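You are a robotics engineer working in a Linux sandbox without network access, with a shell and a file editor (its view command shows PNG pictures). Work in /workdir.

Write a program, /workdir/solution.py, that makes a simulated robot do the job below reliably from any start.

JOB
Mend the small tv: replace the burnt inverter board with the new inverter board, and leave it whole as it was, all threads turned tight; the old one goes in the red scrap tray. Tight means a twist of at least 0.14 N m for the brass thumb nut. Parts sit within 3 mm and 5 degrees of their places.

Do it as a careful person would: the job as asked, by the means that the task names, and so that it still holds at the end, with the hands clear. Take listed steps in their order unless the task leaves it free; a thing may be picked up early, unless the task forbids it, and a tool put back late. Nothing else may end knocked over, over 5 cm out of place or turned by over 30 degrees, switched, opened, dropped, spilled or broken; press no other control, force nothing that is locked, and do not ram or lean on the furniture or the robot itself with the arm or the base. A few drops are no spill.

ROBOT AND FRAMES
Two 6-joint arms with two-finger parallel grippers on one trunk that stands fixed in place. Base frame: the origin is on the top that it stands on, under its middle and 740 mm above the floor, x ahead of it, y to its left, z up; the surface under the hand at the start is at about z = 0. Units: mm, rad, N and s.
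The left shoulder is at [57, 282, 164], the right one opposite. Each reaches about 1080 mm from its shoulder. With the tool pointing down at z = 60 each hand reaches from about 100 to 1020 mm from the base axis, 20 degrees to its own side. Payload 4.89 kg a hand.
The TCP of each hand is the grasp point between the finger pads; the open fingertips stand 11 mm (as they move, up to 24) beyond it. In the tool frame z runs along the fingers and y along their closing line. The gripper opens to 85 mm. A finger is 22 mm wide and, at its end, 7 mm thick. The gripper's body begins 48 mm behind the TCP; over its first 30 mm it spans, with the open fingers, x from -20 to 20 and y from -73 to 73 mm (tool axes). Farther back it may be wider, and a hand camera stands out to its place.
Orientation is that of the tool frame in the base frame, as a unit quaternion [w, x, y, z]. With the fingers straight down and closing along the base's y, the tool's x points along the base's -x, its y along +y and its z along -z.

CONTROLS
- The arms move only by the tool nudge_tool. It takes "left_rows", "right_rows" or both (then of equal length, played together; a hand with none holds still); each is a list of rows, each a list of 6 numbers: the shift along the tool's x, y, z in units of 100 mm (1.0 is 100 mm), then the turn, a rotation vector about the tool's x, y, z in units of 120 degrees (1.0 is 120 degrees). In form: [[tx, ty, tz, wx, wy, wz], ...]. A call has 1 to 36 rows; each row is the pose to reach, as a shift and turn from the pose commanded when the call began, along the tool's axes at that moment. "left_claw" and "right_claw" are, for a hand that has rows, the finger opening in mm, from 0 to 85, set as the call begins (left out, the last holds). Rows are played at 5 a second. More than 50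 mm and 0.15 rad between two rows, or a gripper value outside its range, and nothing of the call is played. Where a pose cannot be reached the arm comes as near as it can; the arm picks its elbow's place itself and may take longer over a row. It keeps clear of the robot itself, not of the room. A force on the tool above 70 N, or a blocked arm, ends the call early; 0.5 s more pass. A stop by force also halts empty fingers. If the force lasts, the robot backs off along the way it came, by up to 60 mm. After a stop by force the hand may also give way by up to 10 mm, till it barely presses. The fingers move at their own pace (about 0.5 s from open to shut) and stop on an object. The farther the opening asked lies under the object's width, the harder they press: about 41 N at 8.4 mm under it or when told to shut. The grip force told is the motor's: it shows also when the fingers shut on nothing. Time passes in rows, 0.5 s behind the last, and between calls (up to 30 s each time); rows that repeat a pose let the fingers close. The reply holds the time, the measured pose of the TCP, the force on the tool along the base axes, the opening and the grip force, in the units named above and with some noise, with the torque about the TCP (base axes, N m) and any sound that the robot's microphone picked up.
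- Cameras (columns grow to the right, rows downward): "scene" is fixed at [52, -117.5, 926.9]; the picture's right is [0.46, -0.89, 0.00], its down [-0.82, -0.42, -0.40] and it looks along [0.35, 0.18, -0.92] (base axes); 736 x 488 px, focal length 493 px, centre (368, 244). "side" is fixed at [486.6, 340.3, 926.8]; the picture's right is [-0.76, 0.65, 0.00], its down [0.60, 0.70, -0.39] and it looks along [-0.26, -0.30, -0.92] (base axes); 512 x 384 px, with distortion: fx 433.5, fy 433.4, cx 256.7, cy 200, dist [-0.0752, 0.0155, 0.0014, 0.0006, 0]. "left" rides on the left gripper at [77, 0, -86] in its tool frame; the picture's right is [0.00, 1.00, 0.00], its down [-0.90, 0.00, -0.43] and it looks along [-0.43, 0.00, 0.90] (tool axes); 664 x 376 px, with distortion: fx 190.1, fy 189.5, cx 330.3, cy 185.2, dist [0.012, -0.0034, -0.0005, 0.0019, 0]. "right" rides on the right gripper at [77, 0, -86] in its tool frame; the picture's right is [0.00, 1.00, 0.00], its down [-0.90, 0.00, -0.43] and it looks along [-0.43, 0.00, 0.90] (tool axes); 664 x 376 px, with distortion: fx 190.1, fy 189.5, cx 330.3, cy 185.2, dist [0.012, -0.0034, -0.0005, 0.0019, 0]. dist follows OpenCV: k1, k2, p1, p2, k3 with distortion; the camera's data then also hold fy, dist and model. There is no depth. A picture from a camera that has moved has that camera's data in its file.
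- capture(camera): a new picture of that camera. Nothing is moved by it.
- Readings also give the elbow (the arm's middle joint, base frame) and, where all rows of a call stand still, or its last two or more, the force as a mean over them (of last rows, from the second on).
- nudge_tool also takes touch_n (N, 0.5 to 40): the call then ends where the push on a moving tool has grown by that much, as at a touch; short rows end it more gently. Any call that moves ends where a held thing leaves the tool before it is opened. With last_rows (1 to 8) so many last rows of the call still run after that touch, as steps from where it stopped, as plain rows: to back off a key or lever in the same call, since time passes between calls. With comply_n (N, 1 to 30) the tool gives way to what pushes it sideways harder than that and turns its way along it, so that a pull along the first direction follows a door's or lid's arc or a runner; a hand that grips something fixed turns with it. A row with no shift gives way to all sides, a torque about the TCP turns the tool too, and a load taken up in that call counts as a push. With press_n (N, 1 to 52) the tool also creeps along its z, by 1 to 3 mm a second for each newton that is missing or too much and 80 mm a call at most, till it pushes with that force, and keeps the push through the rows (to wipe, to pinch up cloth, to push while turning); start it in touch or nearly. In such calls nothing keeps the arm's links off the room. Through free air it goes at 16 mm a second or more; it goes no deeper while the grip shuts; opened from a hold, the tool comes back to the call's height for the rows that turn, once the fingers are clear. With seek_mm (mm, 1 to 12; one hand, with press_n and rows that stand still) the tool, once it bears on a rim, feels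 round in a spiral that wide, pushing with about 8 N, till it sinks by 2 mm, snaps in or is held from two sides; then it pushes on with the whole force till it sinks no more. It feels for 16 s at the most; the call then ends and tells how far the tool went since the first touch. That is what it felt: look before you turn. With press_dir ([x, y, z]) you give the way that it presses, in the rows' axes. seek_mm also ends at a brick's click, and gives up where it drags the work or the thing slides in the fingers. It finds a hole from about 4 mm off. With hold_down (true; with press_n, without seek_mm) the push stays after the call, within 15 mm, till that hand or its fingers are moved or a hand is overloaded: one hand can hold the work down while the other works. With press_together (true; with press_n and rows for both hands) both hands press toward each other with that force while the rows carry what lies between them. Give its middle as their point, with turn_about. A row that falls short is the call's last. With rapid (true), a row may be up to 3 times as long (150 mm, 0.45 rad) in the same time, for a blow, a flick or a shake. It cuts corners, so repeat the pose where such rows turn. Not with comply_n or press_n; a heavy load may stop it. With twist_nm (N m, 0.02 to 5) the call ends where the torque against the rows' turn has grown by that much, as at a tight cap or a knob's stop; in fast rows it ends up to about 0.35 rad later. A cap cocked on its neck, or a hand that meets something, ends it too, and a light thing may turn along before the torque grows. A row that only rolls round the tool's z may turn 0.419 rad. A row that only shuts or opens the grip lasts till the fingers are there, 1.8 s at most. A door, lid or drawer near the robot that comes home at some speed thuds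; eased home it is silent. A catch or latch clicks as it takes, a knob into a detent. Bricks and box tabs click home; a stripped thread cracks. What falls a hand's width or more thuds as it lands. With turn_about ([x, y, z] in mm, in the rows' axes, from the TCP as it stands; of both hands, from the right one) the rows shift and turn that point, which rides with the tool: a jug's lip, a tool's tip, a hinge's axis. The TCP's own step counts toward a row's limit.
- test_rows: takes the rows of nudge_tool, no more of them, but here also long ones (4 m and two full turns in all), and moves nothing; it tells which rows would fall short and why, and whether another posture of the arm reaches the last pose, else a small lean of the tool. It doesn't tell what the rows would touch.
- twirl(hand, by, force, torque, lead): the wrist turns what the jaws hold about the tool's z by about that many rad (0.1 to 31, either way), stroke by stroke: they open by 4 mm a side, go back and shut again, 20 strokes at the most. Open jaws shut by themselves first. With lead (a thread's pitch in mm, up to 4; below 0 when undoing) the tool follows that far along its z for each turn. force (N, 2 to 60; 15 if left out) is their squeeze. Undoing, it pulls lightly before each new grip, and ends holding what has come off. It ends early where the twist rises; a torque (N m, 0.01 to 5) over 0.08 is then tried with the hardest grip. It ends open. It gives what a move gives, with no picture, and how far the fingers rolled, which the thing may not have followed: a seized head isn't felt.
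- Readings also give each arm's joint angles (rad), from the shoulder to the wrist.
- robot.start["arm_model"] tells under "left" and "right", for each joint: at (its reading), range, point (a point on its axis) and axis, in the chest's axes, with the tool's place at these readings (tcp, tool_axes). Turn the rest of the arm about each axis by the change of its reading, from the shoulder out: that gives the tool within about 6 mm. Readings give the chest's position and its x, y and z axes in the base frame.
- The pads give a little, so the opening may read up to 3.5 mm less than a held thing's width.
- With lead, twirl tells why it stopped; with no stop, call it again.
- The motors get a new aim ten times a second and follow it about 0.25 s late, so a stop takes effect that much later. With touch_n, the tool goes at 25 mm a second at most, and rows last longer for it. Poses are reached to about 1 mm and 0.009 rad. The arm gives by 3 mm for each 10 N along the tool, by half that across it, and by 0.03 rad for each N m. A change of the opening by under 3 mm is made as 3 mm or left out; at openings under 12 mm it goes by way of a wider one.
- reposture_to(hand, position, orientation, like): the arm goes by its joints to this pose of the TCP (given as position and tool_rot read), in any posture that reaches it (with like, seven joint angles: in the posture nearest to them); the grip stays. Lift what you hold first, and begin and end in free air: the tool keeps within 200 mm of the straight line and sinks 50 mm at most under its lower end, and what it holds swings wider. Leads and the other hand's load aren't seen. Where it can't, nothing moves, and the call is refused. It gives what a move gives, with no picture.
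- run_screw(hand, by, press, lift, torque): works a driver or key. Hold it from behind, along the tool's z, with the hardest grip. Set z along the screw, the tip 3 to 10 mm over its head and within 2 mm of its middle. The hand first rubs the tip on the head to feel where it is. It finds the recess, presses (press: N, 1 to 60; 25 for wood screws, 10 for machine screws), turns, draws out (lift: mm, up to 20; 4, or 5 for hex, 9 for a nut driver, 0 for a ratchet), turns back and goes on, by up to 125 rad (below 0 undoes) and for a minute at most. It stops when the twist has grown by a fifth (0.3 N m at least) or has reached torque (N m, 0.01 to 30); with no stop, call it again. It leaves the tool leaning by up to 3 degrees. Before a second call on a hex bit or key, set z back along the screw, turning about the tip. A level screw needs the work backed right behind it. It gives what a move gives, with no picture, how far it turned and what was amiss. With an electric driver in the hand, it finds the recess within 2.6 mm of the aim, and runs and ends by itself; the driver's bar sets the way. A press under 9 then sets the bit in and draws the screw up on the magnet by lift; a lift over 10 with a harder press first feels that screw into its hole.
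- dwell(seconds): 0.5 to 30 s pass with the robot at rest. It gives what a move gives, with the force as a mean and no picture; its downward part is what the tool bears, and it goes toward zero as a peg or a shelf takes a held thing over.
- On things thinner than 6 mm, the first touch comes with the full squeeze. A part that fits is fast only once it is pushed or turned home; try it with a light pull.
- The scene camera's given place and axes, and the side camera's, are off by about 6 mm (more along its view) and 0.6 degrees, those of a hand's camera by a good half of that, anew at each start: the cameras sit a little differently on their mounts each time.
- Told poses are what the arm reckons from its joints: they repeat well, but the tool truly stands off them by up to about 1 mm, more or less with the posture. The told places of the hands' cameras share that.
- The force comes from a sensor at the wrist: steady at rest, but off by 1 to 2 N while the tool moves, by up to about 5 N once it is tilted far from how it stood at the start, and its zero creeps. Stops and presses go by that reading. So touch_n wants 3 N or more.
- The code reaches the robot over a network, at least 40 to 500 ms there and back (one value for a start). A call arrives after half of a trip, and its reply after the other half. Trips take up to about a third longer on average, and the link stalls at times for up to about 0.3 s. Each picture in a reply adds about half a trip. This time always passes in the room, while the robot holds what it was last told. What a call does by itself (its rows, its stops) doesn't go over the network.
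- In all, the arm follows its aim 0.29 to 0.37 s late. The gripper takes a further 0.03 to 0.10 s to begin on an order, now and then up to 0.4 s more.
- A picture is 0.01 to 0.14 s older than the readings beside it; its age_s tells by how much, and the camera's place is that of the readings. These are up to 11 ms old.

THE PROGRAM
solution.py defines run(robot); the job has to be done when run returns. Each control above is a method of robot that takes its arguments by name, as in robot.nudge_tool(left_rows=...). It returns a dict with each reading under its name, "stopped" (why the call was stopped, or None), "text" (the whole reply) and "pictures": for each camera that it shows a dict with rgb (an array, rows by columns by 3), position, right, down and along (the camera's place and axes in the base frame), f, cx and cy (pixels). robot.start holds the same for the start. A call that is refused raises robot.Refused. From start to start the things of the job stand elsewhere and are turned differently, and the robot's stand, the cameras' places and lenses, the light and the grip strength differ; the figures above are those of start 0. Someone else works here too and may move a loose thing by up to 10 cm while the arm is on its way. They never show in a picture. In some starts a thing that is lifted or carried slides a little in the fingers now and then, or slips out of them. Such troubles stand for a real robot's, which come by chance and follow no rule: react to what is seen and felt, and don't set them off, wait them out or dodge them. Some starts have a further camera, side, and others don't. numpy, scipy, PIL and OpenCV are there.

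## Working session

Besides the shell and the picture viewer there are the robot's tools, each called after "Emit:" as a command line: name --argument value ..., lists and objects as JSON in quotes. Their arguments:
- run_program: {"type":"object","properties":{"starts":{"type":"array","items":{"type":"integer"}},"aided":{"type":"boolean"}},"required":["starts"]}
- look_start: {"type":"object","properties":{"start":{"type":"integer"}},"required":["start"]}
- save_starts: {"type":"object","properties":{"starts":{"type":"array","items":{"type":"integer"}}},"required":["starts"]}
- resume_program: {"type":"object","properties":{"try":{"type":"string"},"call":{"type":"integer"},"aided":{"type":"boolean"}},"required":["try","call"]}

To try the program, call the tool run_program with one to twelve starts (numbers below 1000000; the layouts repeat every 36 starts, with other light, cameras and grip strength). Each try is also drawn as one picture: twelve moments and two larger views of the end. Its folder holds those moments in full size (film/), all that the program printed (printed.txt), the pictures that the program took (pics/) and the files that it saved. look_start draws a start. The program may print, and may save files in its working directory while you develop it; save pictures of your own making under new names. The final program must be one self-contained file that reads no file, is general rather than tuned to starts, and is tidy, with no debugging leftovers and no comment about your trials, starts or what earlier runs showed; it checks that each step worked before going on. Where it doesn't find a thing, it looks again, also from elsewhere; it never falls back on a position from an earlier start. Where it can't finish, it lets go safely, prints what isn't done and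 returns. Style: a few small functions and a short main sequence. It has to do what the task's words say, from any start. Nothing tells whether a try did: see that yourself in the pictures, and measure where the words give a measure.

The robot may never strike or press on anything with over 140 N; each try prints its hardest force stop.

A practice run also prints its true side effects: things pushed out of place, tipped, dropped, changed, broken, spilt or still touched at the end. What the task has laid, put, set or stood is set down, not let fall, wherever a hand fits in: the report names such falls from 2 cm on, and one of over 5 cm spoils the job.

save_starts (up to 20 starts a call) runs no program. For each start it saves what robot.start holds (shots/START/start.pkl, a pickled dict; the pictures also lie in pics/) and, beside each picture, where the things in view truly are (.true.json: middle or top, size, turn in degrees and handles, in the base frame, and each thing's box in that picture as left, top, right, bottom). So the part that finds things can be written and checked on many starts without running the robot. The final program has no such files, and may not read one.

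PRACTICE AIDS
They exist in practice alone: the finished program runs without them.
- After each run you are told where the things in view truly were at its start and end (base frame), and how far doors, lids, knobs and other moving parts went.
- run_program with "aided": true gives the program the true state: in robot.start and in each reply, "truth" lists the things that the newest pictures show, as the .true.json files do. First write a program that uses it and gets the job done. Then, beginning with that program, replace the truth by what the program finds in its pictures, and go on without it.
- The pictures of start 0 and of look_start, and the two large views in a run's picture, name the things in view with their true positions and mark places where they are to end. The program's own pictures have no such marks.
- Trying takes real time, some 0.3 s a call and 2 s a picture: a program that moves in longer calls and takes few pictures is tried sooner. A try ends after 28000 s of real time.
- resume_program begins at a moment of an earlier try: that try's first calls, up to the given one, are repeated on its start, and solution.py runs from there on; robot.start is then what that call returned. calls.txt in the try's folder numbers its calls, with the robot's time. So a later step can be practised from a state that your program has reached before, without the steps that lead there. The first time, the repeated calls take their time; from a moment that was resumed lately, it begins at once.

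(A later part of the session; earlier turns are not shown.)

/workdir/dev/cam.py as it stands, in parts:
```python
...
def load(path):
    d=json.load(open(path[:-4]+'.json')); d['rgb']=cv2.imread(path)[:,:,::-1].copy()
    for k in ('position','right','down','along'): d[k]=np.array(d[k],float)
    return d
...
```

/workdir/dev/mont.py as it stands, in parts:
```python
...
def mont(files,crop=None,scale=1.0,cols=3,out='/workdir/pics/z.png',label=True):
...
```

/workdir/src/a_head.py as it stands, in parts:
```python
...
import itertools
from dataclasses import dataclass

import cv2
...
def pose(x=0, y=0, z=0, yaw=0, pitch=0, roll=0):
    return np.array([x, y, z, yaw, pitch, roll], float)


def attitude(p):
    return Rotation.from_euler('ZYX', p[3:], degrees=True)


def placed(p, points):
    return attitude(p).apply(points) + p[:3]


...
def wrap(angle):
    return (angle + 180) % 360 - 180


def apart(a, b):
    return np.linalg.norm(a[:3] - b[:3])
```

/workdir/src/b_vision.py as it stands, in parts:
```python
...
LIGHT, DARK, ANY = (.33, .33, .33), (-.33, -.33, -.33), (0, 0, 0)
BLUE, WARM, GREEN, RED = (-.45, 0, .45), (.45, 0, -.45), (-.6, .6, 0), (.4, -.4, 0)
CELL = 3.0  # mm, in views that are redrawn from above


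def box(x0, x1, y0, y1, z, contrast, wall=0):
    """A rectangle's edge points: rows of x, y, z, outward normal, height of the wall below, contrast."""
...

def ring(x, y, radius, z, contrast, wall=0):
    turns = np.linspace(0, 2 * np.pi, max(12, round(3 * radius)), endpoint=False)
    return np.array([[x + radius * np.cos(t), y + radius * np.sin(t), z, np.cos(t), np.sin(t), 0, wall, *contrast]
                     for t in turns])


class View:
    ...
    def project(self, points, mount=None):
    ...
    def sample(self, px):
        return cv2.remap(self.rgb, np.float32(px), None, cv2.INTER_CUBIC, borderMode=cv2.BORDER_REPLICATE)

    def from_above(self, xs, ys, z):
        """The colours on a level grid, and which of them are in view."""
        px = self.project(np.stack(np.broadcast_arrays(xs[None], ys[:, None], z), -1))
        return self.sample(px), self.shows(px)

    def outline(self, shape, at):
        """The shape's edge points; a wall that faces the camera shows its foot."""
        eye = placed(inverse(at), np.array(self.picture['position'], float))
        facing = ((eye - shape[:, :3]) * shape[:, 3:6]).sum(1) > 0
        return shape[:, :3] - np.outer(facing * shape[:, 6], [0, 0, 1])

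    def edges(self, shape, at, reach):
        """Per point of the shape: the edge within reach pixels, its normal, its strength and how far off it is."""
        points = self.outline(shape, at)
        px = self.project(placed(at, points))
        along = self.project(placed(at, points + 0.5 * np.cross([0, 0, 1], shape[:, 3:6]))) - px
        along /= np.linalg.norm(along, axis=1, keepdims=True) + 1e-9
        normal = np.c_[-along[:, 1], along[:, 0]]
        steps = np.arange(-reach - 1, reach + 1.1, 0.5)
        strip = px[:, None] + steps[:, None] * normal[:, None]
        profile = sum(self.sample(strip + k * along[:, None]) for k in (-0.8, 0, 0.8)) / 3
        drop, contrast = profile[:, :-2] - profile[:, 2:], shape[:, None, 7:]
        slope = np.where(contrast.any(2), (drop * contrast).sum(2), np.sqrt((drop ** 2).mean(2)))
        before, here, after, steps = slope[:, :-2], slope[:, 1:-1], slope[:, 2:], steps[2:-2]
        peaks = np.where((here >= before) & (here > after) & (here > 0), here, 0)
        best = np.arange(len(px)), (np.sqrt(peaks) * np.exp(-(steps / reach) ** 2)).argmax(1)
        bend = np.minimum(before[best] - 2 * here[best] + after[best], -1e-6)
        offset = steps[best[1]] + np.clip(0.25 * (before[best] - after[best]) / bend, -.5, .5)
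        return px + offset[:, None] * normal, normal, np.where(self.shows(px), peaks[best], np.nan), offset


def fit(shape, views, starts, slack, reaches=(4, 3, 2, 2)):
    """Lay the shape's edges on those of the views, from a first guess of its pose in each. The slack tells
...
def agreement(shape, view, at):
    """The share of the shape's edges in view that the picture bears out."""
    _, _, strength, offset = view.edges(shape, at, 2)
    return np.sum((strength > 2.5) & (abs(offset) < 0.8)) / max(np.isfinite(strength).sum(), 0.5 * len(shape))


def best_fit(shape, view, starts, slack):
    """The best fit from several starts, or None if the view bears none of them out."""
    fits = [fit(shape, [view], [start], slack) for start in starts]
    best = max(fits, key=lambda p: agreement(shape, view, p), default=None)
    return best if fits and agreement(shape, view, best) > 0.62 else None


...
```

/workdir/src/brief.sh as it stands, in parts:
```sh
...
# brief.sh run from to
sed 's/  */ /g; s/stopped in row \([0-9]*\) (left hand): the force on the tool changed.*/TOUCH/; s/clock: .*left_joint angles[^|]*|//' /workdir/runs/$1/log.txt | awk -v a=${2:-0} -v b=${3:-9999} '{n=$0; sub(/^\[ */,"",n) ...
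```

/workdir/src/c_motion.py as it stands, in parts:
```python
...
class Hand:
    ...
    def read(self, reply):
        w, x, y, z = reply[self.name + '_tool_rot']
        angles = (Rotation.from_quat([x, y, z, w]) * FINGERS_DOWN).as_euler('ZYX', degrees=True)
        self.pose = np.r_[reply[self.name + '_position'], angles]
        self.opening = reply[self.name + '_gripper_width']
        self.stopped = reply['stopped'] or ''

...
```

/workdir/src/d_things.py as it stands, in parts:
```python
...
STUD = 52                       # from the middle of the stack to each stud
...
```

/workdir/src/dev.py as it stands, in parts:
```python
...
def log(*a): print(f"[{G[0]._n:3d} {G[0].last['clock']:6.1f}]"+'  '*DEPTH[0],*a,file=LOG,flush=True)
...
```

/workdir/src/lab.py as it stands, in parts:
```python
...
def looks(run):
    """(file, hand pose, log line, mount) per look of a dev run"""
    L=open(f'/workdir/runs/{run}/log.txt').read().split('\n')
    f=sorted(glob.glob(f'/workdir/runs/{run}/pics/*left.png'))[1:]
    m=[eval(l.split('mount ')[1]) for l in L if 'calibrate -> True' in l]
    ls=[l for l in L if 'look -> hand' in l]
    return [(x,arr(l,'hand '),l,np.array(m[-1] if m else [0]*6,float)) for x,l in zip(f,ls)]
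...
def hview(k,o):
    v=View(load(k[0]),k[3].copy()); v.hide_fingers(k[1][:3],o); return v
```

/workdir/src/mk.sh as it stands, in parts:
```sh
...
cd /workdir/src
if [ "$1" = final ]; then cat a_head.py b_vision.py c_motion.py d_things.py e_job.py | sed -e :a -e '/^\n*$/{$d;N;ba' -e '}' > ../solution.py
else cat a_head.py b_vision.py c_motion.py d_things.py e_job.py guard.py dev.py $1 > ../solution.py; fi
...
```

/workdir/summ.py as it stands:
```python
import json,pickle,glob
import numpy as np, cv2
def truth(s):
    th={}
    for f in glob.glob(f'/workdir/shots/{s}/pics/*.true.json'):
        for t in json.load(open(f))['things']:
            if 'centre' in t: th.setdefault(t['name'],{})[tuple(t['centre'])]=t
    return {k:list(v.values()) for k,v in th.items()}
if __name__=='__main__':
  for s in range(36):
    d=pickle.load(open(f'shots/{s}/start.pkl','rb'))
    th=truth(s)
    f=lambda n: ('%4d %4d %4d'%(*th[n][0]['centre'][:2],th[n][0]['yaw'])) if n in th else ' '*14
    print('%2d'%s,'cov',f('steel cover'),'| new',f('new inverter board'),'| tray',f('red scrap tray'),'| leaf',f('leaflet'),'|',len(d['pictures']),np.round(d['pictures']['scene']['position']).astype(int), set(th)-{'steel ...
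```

```bash
cd /workdir; ls runs/019_start43 runs/019_start43/film; ls runs/019_start43/pics | head -40; cat dev/mont.py dev/cam.py; cat runs/019_start43/printed.txt
```

```text
runs/019_start43:
calls.txt
film
film.png
log.txt
pics
printed.txt
solution.py

runs/019_start43/film:
00_0s.png
01_24s.png
02_39s.png
03_118s.png
04_226s.png
05_395s.png
06_450s.png
07_535s.png
08_595s.png
09_736s.png
10_845s.png
11_1047s.png
000_left.json
000_left.png
000_right.json
000_right.png
000_scene.json
000_scene.png
000_side.json
000_side.png
007_left.json
007_left.png
009_left.json
009_left.png
012_left.json
012_left.png
016_left.json
016_left.png
019_left.json
019_left.png
021_left.json
021_left.png
023_left.json
023_left.png
026_left.json
026_left.png
028_left.json
028_left.png
031_left.json
031_left.png
035_left.json
035_left.png
046_left.json
046_left.png
048_left.json
048_left.png
051_left.json
051_left.png
055_left.json
055_left.png
061_left.json
061_left.png
import cv2,numpy as np,sys,glob
def mont(files,crop=None,scale=1.0,cols=3,out='/workdir/pics/z.png',label=True):
    ims=[]
    for f in files:
        im=cv2.imread(f) if isinstance(f,str) else f
        if crop: im=im[crop[1]:crop[3],crop[0]:crop[2]]
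        im=cv2.resize(im,None,fx=scale,fy=scale,interpolation=cv2.INTER_CUBIC if scale>1 else cv2.INTER_AREA)
        if label and isinstance(f,str): cv2.putText(im,f.split('/')[-1][:-4],(4,14),0,0.5,(255,255,0),1)
        ims.append(im)
    h=max(i.shape[0] for i in ims); w=max(i.shape[1] for i in ims)
    ims=[cv2.copyMakeBorder(i,0,h-i.shape[0]+2,0,w-i.shape[1]+2,0) for i in ims]
    while len(ims)%cols: ims.append(ims[0]*0)
    cv2.imwrite(out,np.vstack([np.hstack(ims[i:i+cols]) for i in range(0,len(ims),cols)]))
import numpy as np, cv2, json, pickle
def load(path):
    d=json.load(open(path[:-4]+'.json')); d['rgb']=cv2.imread(path)[:,:,::-1].copy()
    for k in ('position','right','down','along'): d[k]=np.array(d[k],float)
    return d
def proj(p,X):
    R=np.array([p['right'],p['down'],p['along']]); c=(X-p['position'])@R.T
    z=np.where(c[...,2]>1,c[...,2],np.nan); x=c[...,0]/z; y=c[...,1]/z
    k1,k2,p1,p2,k3=p.get('dist',[0]*5); r2=x*x+y*y; g=1+k1*r2+k2*r2*r2+k3*r2**3
    g=np.where(r2<5,g,np.nan)
    return np.stack([p['cx']+p['f']*(x*g+2*p1*x*y+p2*(r2+2*x*x)),p['cy']+p.get('fy',p['f'])*(y*g+p1*(r2+2*y*y)+2*p2*x*y)],-1)
def ortho(p,X):
    uv=np.nan_to_num(proj(p,X),nan=-9).astype(np.float32)
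    return cv2.remap(p['rgb'],uv[...,0],uv[...,1],cv2.INTER_CUBIC)
The TV is mended.
clock 1047.2
real 1177 {'nudge_tool': (140, 277), 'capture': (67, 59), 'test_rows': (39, 6), 'twirl': (12, 825)}
```

View /workdir/runs/019_start43/film.png

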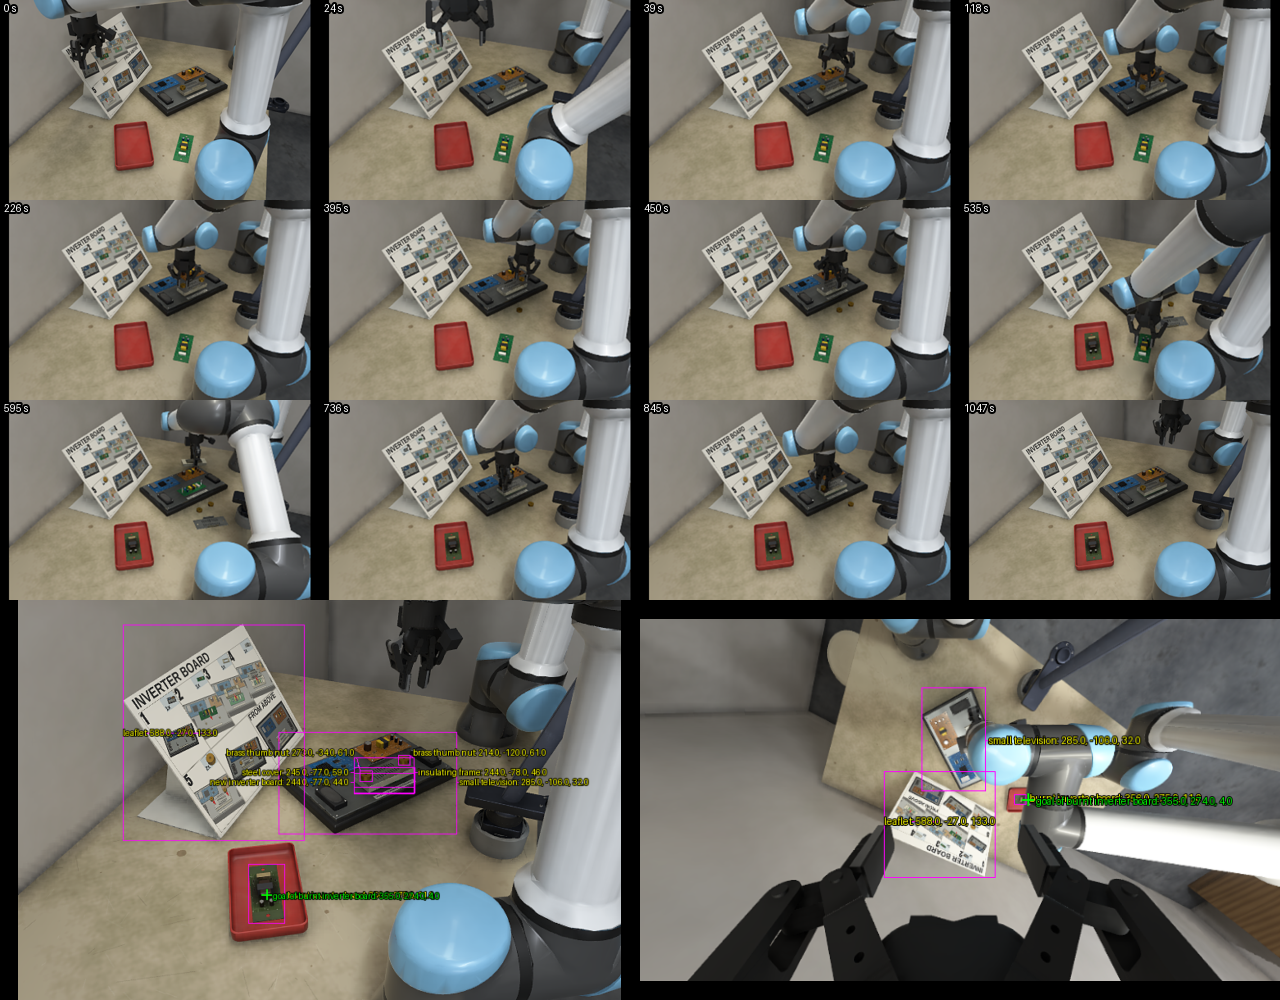

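```bash
cd /workdir/src; cat > t11.py <<'E'
exec(open('lab.py').read())
K=looks('019_start43')
for i,k in enumerate(K): print(i,k[2][:90])
E
python3 t11.py | head -70 | awk 'NR%2==1' | cut -c1-80; cat > t11.py <<'E'
exec(open('lab.py').read())
K=looks('019_start43')
mont([K[i][0] for i in (5,9,24,29,34,39)],cols=2,scale=1.3)
E
python3 t11.py
```

```text
0 [  6    8.5]   look -> hand [330.5 300.2 399.6   0.    0.    0. ] open 85.1
2 [ 10   16.5]   look -> hand [ 129.8  120.2  380.4 -170.1   -0.1   -0.1] open 8
4 [ 15   30.6]     look -> hand [239.3 -82.3 199.7  78.6  -0.3   0.4] open 85.1
6 [ 19   35.2]     look -> hand [240.3 -82.6 130.  -11.6  -0.    0. ] open 85.1
8 [ 23   41.9]     look -> hand [240.7 -82.8 130.9 168.7  -0.   -0.1] open 85.1
10 [ 29   46.8]     look -> hand [ 275.2  -36.6  109.6 -125.    -0.1   -0.1] ope
12 [ 38  228.6]     look -> hand [273.8 -36.1 110.4 104.2  -0.6   0.7] open 22.1
14 [ 44  241.0]     look -> hand [186.9  14.7  26.7 -55.2  -0.2   0.2] open 22.1
16 [ 57  426.8]     look -> hand [ 215.  -121.    91.2   94.5   -0.5    0.8] ope
18 [ 62  434.3]     look -> hand [153.6 -41.  109.5 -62.8   0.   -0.2] open 22.1
20 [ 71  446.8]     look -> hand [ 246.2  -80.1  110.1 -124.7    0.3    0. ] ope
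22 [ 77  453.6]     look -> hand [ 244.9  -79.   110.1 -125.     0.1    0.1] ope
24 [ 83  466.4]     look -> hand [132.1  62.2  23.8  32.2   0.3  -0. ] open 49.9
26 [ 93  480.6]     look -> hand [ 245.1  -78.9   63.  -124.8    0.    -0.3] ope
28 [ 98  490.1]     look -> hand [ 304.2 -357.3  110.4   26.5   -0.2   -0.1] ope
30 [107  505.8]     look -> hand [ 245.3  -79.1  108.9 -125.1   -0.2   -0.2] ope
32 [113  513.8]     look -> hand [ 244.9  -78.8  109.7 -125.    -0.1   -0.1] ope
34 [119  524.3]     look -> hand [356.  274.3  31.3 -60.1  -0.5   0. ] open 25.9
36 [135  536.1]     look -> hand [193.7 210.6  30.2 -84.4  20.1   0.1] open 25.9
38 [140  542.1]     look -> hand [ 232.8  183.5  109.4 -117.    19.9   -0.3] ope
40 [149  556.6]     look -> hand [234.6 187.9 109.8  62.8  -0.1  -0.1] open 40.0
42 [155  567.3]     look -> hand [235.  189.1 110.1  62.8   0.3   0.2] open 25.9
44 [161  580.9]     look -> hand [ 244.4  -79.    64.3 -124.5    0.4   -0.2] ope
46 [171  596.3]     look -> hand [ 304.6 -359.6   24.9   26.1    0.1   -0.3] ope
48 [176  607.4]     look -> hand [ 245.8  -79.3  110.5 -124.8    0.1   -0.2] ope
50 [185  620.7]     look -> hand [132.9  62.4 109.7  32.2   0.2   0.1] open 68.0
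52 [191  631.8]     look -> hand [132.1  63.  109.8  32.5  -0.2  -0.1] open 49.9
54 [197  642.2]     look -> hand [ 245.   -78.3   77.7 -125.    -0.3   -0.2] ope
56 [207  654.2]       look -> hand [187.7  13.8  27.  -54.7  -0.2   0.2] open 22
58 [212  662.0]       look -> hand [ 274.7  -36.2  110.  -124.6    0.2   -0.1] o
60 [219  668.9]     look -> hand [ 274.1  -36.3  110.  -125.1    0.2   -0.2] ope
62 [236  855.4]       look -> hand [153.3 -40.8  27.3 -62.9  -0.3  -0.1] open 22
64 [241  862.8]       look -> hand [ 215.4 -121.2  109.5 -124.5   -0.1   -0.1] o
66 [248  869.4]     look -> hand [ 215.8 -121.2  111.1 -125.    -0.1   -0.1] ope
```

View /workdir/pics/z.png

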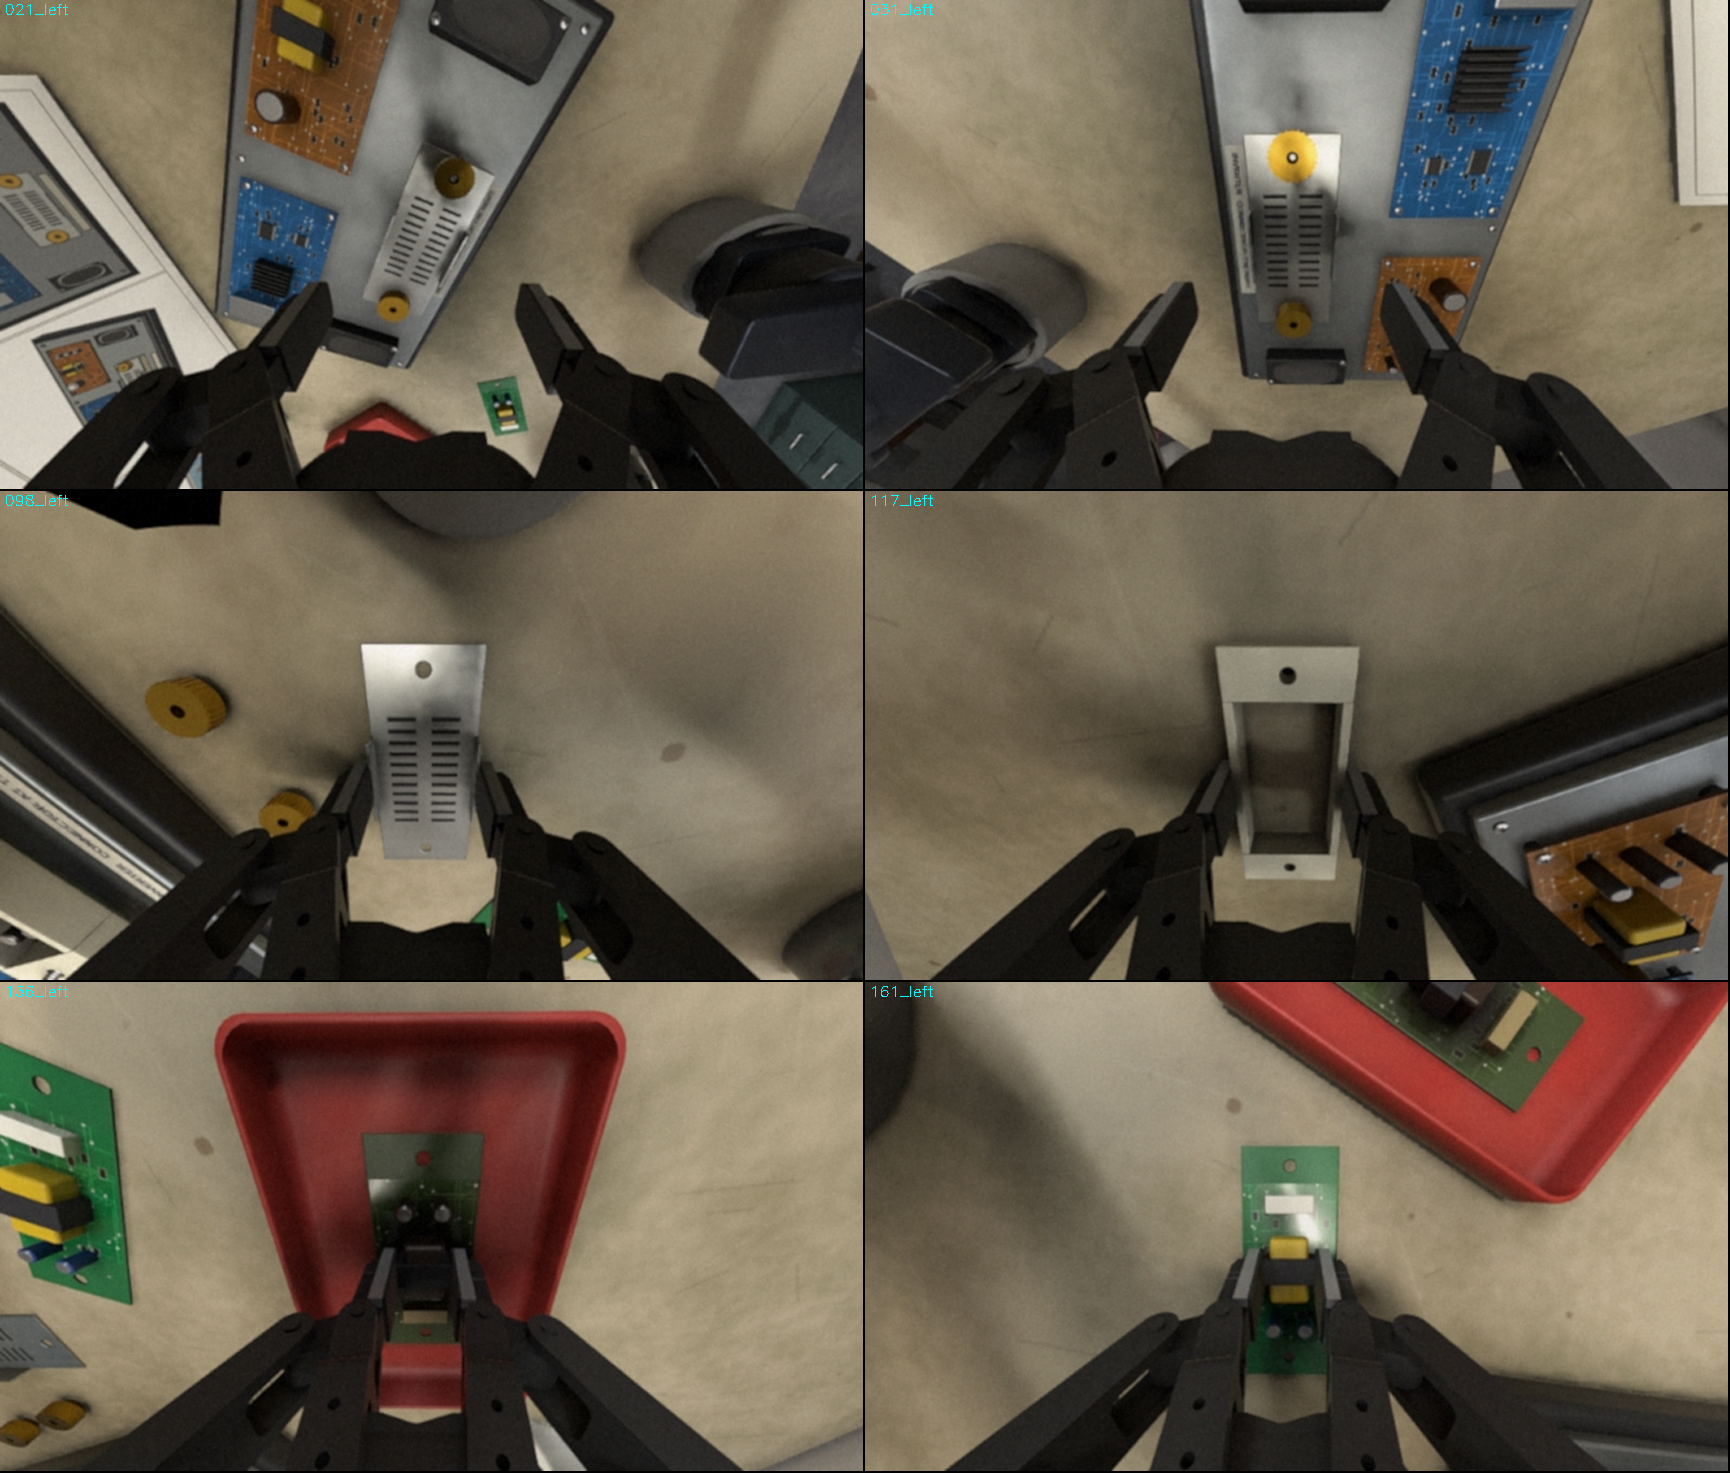

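```bash
cd /workdir; grep -rh "seek_mm\|spiral\|two sides\|felt round" runs/*/log.txt runs/*/printed.txt 2>/dev/null | sed 's/clock: .*left_joint angles[^|]*|//' | cut -c1-520 | head -14; grep -rh "left the tool" runs/019*/log.txt | cut -c1-330 | head -5
```

```text
[180  719.6]     nudge {'press_n': 6, 'seek_mm': 3} [ 193.4 -124.4   63.4  -90.6   -0.4    0.2]  left_elbow: [122.1, 287.0, 562.9] | right_position: [255.4, -158.6, 680.7] | right_tool_rot: [0.0, -0.259, 0.966, 0.002] | right_force: [-0.3, -0.6, -1.5] | right_mean force: [-0.24, -0.43, -1.48] | r
[155  622.1]     nudge {'press_n': 6, 'seek_mm': 3} [ 201.  -219.8   70.3  -86.8    2.5   -0.2]  left_elbow: [143.0, 215.0, 527.0] | right_position: [254.6, -158.8, 680.9] | right_tool_rot: [-0.001, -0.26, 0.966, 0.0] | right_force: [-0.1, 0.6, 0.1] | right_mean force: [0.13, 0.47, 0.34] | right_m
[164  647.7]     nudge {'press_n': 6, 'seek_mm': 3} [ 204.5 -212.1   96.3  -86.1    3.5    0.2]  left_elbow: [139.0, 227.9, 535.0] | right_position: [254.6, -158.8, 680.9] | right_tool_rot: [-0.001, -0.26, 0.966, 0.0] | right_force: [0.3, 0.7, 0.7] | right_mean force: [0.05, 0.55, 0.38] | right_mo
[173  665.6]     nudge {'press_n': 6, 'seek_mm': 3} [ 202.4 -206.7   75.3  -86.8    3.3   -0.3]  left_elbow: [141.0, 224.0, 532.0] | right_position: [254.6, -158.9, 680.9] | right_tool_rot: [-0.001, -0.26, 0.966, 0.0] | right_force: [0.0, 0.5, 0.5] | right_mean force: [0.06, 0.48, 0.4] | right_m
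[182  682.6]     nudge {'press_n': 6, 'seek_mm': 3} [ 201.6 -206.2   73.6  -86.2    2.1   -0.3]  left_elbow: [141.1, 227.0, 534.2] | right_position: [254.6, -158.8, 680.9] | right_tool_rot: [-0.001, -0.26, 0.966, 0.0] | right_force: [0.2, 0.5, 0.3] | right_mean force: [-0.04, 0.53, 0.43] | righ
[191  698.2]     nudge {'press_n': 6, 'seek_mm': 3} [ 201.6 -206.2   72.9  -87.     2.    -0.2]  left_elbow: [140.9, 225.9, 534.0] | right_position: [254.6, -158.8, 680.9] | right_tool_rot: [-0.001, -0.26, 0.966, 0.0] | right_force: [-0.4, 0.9, 0.5] | right_mean force: [-0.18, 0.59, 0.31] | r
[200  713.5]     nudge {'press_n': 6, 'seek_mm': 3} [ 200.4 -220.2   68.4  -86.9    5.8   -0. ]  left_elbow: [145.1, 205.1, 520.9] | right_position: [254.6, -158.8, 680.9] | right_tool_rot: [-0.001, -0.26, 0.966, 0.0] | right_force: [0.0, 0.5, 0.1] | right_mean force: [-0.18, 0.6, 0.25] | rig
[209  728.6]     nudge {'press_n': 6, 'seek_mm': 3} [ 199.7 -220.4   68.4  -87.2    5.9    0.1]  left_elbow: [144.8, 205.0, 521.1] | right_position: [254.6, -158.8, 680.9] | right_tool_rot: [-0.001, -0.26, 0.966, 0.0] | right_force: [-0.3, 0.4, 0.3] | right_mean force: [-0.16, 0.63, 0.35] | r
[218  742.6]     nudge {'press_n': 6, 'seek_mm': 3} [ 200.9 -220.3   68.1  -86.8    5.3   -0.4]  left_elbow: [146.0, 207.1, 521.9] | right_position: [254.6, -158.8, 680.9] | right_tool_rot: [-0.001, -0.26, 0.966, 0.0] | right_force: [-0.1, 0.7, 0.2] | right_mean force: [-0.21, 0.72, 0.36] | righ
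[227  756.6]     nudge {'press_n': 6, 'seek_mm': 3} [ 200.6 -220.2   68.4  -87.1    5.5   -0.7]  left_elbow: [146.0, 205.9, 520.9] | right_position: [254.6, -158.8, 680.9] | right_tool_rot: [-0.001, -0.26, 0.966, 0.0] | right_force: [-0.3, 0.7, 0.3] | right_mean force: [-0.21, 0.65, 0.32]
[236  772.3]     nudge {'press_n': 6, 'seek_mm': 3} [ 199.8 -220.2   68.3  -86.6    5.6    0.1]  left_elbow: [145.0, 205.8, 521.2] | right_position: [254.6, -158.9, 680.9] | right_tool_rot: [-0.001, -0.26, 0.966, 0.0] | right_force: [0.0, 0.6, 0.4] | right_mean force: [-0.18, 0.63, 0.28] | right_m
[155  623.0]     nudge {'press_n': 6, 'seek_mm': 3} [ 190.1 -138.2   87.   -90.5    0.6   -0. ]  left_elbow: [119.1, 287.0, 563.1] | right_position: [255.1, -158.2, 679.5] | right_tool_rot: [0.001, -0.257, 0.966, 0.0] | right_force: [0.3, -0.2, 0.2] | right_mean force: [0.11, -0.21, 0.08] | right
[164  636.8]     nudge {'press_n': 6, 'seek_mm': 3} [ 189.5 -136.1   86.9  -90.4   -0.7    0.1]  left_elbow: [116.9, 291.9, 565.0] | right_position: [255.1, -158.2, 679.5] | right_tool_rot: [0.001, -0.257, 0.966, 0.0] | right_force: [0.1, -0.2, 0.2] | right_mean force: [0.07, -0.2, 0.26] | right_
[173  650.6]     nudge {'press_n': 6, 'seek_mm': 3} [ 190.1 -136.2   86.9  -91.    -0.6   -0.1]  left_elbow: [117.1, 292.0, 565.4] | right_position: [255.1, -158.2, 679.5] | right_tool_rot: [0.001, -0.257, 0.966, 0.0] | right_force: [0.2, -0.3, 0.2] | right_mean force: [0.15, -0.23, 0.24] | righ
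[ 79  493.3]     !! hover Trouble the left hand did not get where it was sent: stopped in row 25 (left hand): the held thing left the tool; the commanded pose is now the measured one
[ 79  493.3]     !! put Trouble the left hand did not get where it was sent: stopped in row 25 (left hand): the held thing left the tool; the commanded pose is now the measured one
[ 40  250.6]     !! hover Trouble the left hand did not get where it was sent: stopped in row 24 (left hand): the held thing left the tool; the commanded pose is now the measured one
[ 40  250.6]     !! put Trouble the left hand did not get where it was sent: stopped in row 24 (left hand): the held thing left the tool; the commanded pose is now the measured one
[112  543.0]     feel -> 110.0 False at [ 188.8 -137.4   89.1  -89.5    0.     0. ] F [-0.5, 0.4, 1.2] stopped in row 6 (left hand): the held thing left the tool; the comman
```

```bash
cd /workdir/src; cat > t11.py <<'E'
exec(open('lab.py').read())
D=pickle.load(open('ds.pkl','rb')); ims=[]
B=[d for d in D if d[1]=='burnt board']
print(len(B),[ (d[0][-2:],d[2]) for d in B])
for d in [d for d in B if d[2] in('hover',)][:3]+[d for d in B if d[2] in('setdown',)][:1]:
    v=hview(d[3],d[4]); 
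    for z in (1.2,12.7):
        xs,ys=np.arange(-70,70,.2),np.arange(32,-32,-.2)
        P=np.stack(np.broadcast_arrays(xs[None],ys[:,None],z),-1)
        im=np.uint8(np.clip(v.sample(v.project(placed(d[5],P.reshape(-1,3))).reshape(len(ys),-1,2)),0,255))
        im=np.uint8(255*(im/255.)**.6)[:,:,::-1].copy()
        for x in range(-60,61,10):
            for y in range(-30,31,10): cv2.circle(im,(int((x+70)*5),int((32-y)*5)),1,(0,255,255),-1)
        ims.append(im)
mont(ims,cols=2,scale=1)
E
python3 t11.py
```

```text
22 [('37', 'hover'), ('37', 'gripped'), ('37', 'lifted'), ('37', 'carried'), ('37', 'setdown'), ('39', 'hover'), ('39', 'gripped'), ('41', 'hover'), ('41', 'gripped'), ('41', 'lifted'), ('41', 'carried'), ('41', 'setdown'), ('42', 'hover'), ('42', 'gripped'), ('42', 'lifted'), ('42', 'carried'), ('42', 'setdown'), ('43', 'hover'), ('43', 'gripped'), ('43', 'lifted'), ('43', 'carried'), ('43', 'setdown')]
```

View /workdir/pics/z.png

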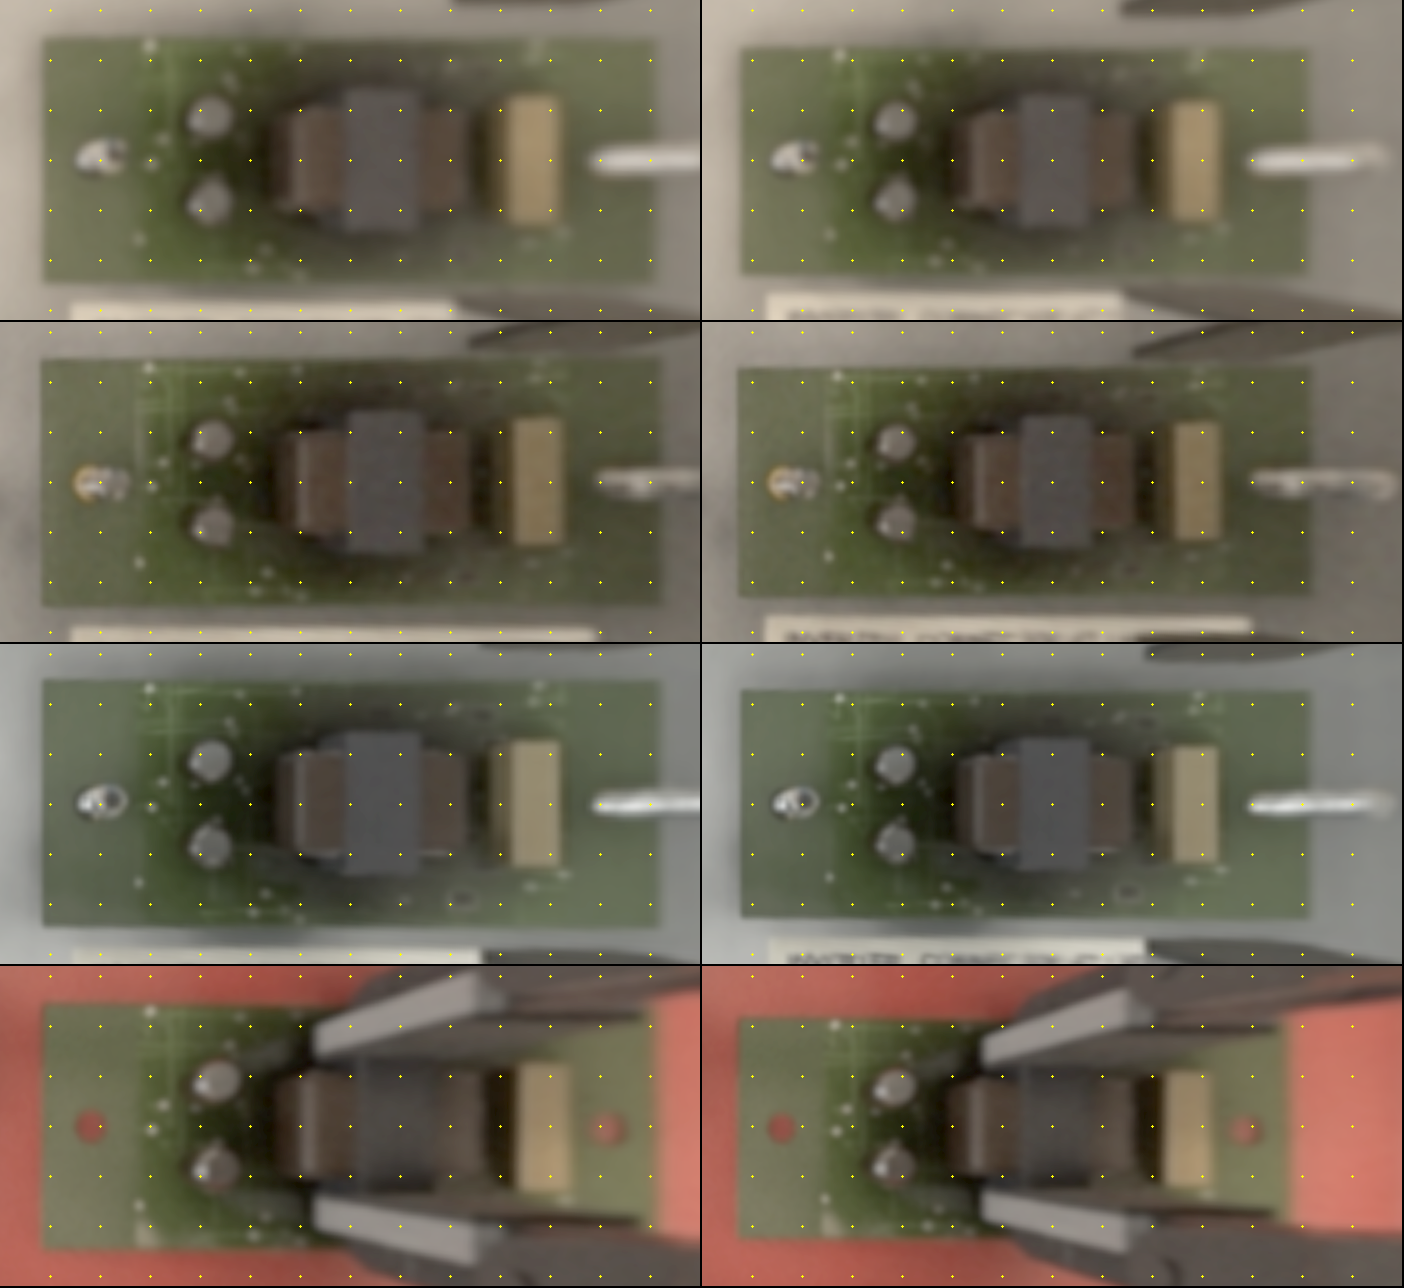

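```bash
cd /workdir/src; mkdir -p old1; cp a_head.py b_vision.py c_motion.py d_things.py e_job.py dev.py old1/
python3 - <<'E'
import re
a=open('a_head.py').read()
a=a.replace("from dataclasses import dataclass\n","from dataclasses import dataclass, replace\n")
a=a.replace('''def apart(a, b):
    return np.linalg.norm(a[:3] - b[:3])
''','''def apart(a, b):
    return np.linalg.norm(a[:3] - b[:3])


def tilt(p):
    return np.degrees(np.arccos(np.prod(np.cos(np.radians(p[4:])))))
''')
open('a_head.py','w').write(a)

b=open('b_vision.py').read()
b=b.replace('''def ring(x, y, radius, z, contrast, wall=0):
''','''def ring(x, y, radius, z, contrast, wall=0):
    """A circle's edge points. A wall of less than no height is that of a bore."""
''')
old=b[b.index("    def outline(self, shape, at):"):b.index("        steps = np.arange(-reach - 1")]
new='''    def outline(self, shape, at):
        """The shape's edge points, each at the end of its wall that shows from the camera."""
        sight, wall = attitude(at).inv().apply(self.picture['position'] - at[:3]) - shape[:, :3], shape[:, 6]
        facing, from_below = (sight * shape[:, 3:6]).sum(1) > 0, sight[:, 2] < -abs(wall) / 2
        return shape[:, :3] - np.outer(abs(wall) * np.where(wall < 0, from_below, facing != from_below), [0, 0, 1])

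    def edges(self, shape, at, reach):
        """Per point of the shape: the edge within reach pixels, its normal, its strength and how far off it is."""
        points = self.outline(shape, at)
        px, along, out = (self.project(placed(at, points + 0.5 * step))
                          for step in (0, np.cross([0, 0, 1], shape[:, 3:6]), shape[:, 3:6]))
        along = (along - px) / (np.linalg.norm(along - px, axis=1, keepdims=True) + 1e-9)
        normal = np.c_[-along[:, 1], along[:, 0]]
        normal *= np.sign((normal * (out - px)).sum(1, keepdims=True))
'''
b=b.replace(old,new)
old=b[b.index("def best_fit("):]
new='''def best_fit(shape, views, starts, slack):
    """The best fit from several starts, or None if the views bear none of them out."""
    fits = [fit(shape, views, [start] * len(views), slack) for start in starts]
    scores = [np.mean([agreement(shape, view, p) for view in views]) for p in fits]
    return fits[np.argmax(scores)] if max(scores, default=0) > AGREED else None


def search(shape, view, around, span, stances):
    """A few poses within span of a place at which the shape's edges meet like ones in the view.
    Each stance, a pose that gives height and slant only, is tried at every place and yaw."""
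    shape = shape[np.linspace(0, len(shape) - 1, min(len(shape), 70)).astype(int)]
    margin, cells = int(np.linalg.norm(shape[:, :3], axis=1).max() / CELL) + 1, int(2 * span / CELL) + 1
    steps = (np.arange(cells + 2 * margin) - margin) * CELL - span

    @functools.cache
    def slopes(level):
        colours, seen = view.from_above(around[0] + steps, around[1] + steps, level * CELL)
        colours = cv2.GaussianBlur(np.log(np.maximum(colours, 0) + 20), (0, 0), 0.7)
        return [cv2.Sobel(colours, -1, *axis) * seen[..., None] for axis in ((1, 0), (0, 1))]

    @functools.cache
    def votes(level, contrast, direction):
        gx, gy = (slope @ np.float32(contrast if any(contrast) else LIGHT) for slope in slopes(level))
        c, s = np.float32([np.cos(direction * np.pi / 8), np.sin(direction * np.pi / 8)])
        inward = -(gx * c + gy * s) if any(contrast) else abs(gx * c + gy * s)
        return cv2.dilate(np.maximum(inward - abs(gx * s - gy * c), 0) / (np.hypot(gx, gy) + 0.3), np.ones((2, 2)))

    ranked, contrasts = [], [tuple(row) for row in shape[:, 7:].tolist()]
    for stance, yaw in itertools.product(stances, np.arange(0, 360, 3 if margin > 10 else 30)):
        at, score = stance + pose(yaw=yaw), np.zeros((cells, cells), np.float32)
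        corners = np.rint(placed(at, shape[:, :3]) / CELL).astype(int) + (margin, margin, 0)
        normals = attitude(at).apply(shape[:, 3:6])
        directions = np.rint(np.arctan2(normals[:, 1], normals[:, 0]) * 8 / np.pi) % 16
        for (i, j, level), contrast, direction in zip(corners.tolist(), contrasts, directions.tolist()):
            score += votes(level, contrast, direction)[j:j + cells, i:i + cells]
        _, best, _, cell = cv2.minMaxLoc(score)
        ranked.append((best, at + pose(*(around[:2] + CELL * (np.array(cell) - 0.5) - span))))
    chosen = []
    for _, p in sorted(ranked, key=lambda entry: -entry[0])[:1000]:
        if all(apart(p, q) > 12 or np.linalg.norm(wrap(p[3:] - q[3:])) > 20 for q in chosen[:20]):
            chosen.append(p)
    return chosen[:5 if len(stances) == 1 else 20]


'''
b=b.replace(old,new).replace("CELL = 3.0  # mm, in views that are redrawn from above","CELL = 3.0     # mm, in views that are redrawn from above\nAGREED = 0.62  # the share of a thing's edges that must show for it to count as seen")
open('b_vision.py','w').write(b)
E
cat > t12.py <<'E'
exec(open('lab.py').read())
D=pickle.load(open('ds.pkl','rb'))
def board(lam,conn,tr,caps):
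    parts=[box(-61.7, 61.7, -24.65, 24.65, 1.2, lam), box(26.6, 36, -12.2, 12.2, 8.5, conn)]+tr
    return np.vstack(parts+[ring(x, 0, 3, 1.2, ANY) for x in (-STUD, STUD)] + [ring(-31, y, 3.6, 12.5, caps) for y in (-8, 8)])
OLIVE=(-.5,.3,-.5)
V={'old':board(DARK,RED,[box(-16.1, 16.1, -9.3, 9.3, 12.7, ANY, wall=8)],ANY),
 'a':board(DARK,LIGHT,[],LIGHT),'b':board(ANY,LIGHT,[],LIGHT),'c':board(ANY,LIGHT,[box(-7,7,-13,13,14.5,ANY)],LIGHT),'d':board(OLIVE,LIGHT,[],LIGHT),'e':board((-.6,.6,-.3),LIGHT,[],LIGHT)}
for n,sh in V.items():
    r=[]
    for d in [d for d in D if d[1]=='burnt board']:
        v=hview(d[3],d[4]); p=fit(sh,[v],[d[5]],(5,5,3,3,3)); r.append(agreement(sh,v,p))
    print(n,len(sh),np.array(r))
E
python3 t12.py
```

```text
old 206 [0.77 0.6  0.6  0.65 0.68 0.83 0.67 0.78 0.63 0.62 0.57 0.67 0.78 0.61 0.61 0.72 0.64 0.74 0.71 0.61 0.61 0.58]
a 176 [0.89 0.77 0.79 0.84 0.84 0.96 0.87 0.9  0.82 0.81 0.74 0.84 0.92 0.77 0.82 0.9  0.82 0.87 0.93 0.8  0.77 0.78]
b 176 [0.9  0.77 0.88 0.91 0.89 0.96 0.87 0.93 0.82 0.85 0.89 0.9  0.92 0.78 0.91 0.94 0.97 0.88 0.92 0.86 0.91 0.89]
c 200 [0.88 0.7  0.8  0.83 0.82 0.95 0.79 0.91 0.76 0.81 0.85 0.84 0.92 0.68 0.81 0.85 0.85 0.85 0.83 0.79 0.87 0.84]
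d 176 [0.9  0.8  0.8  0.89 0.89 0.96 0.87 0.92 0.84 0.83 0.8  0.85 0.92 0.79 0.83 0.94 0.97 0.9  0.92 0.81 0.85 0.85]
e 176 [0.89 0.82 0.79 0.89 0.92 0.96 0.87 0.91 0.83 0.81 0.81 0.87 0.91 0.77 0.84 0.94 0.97 0.88 0.91 0.83 0.91 0.89]
```

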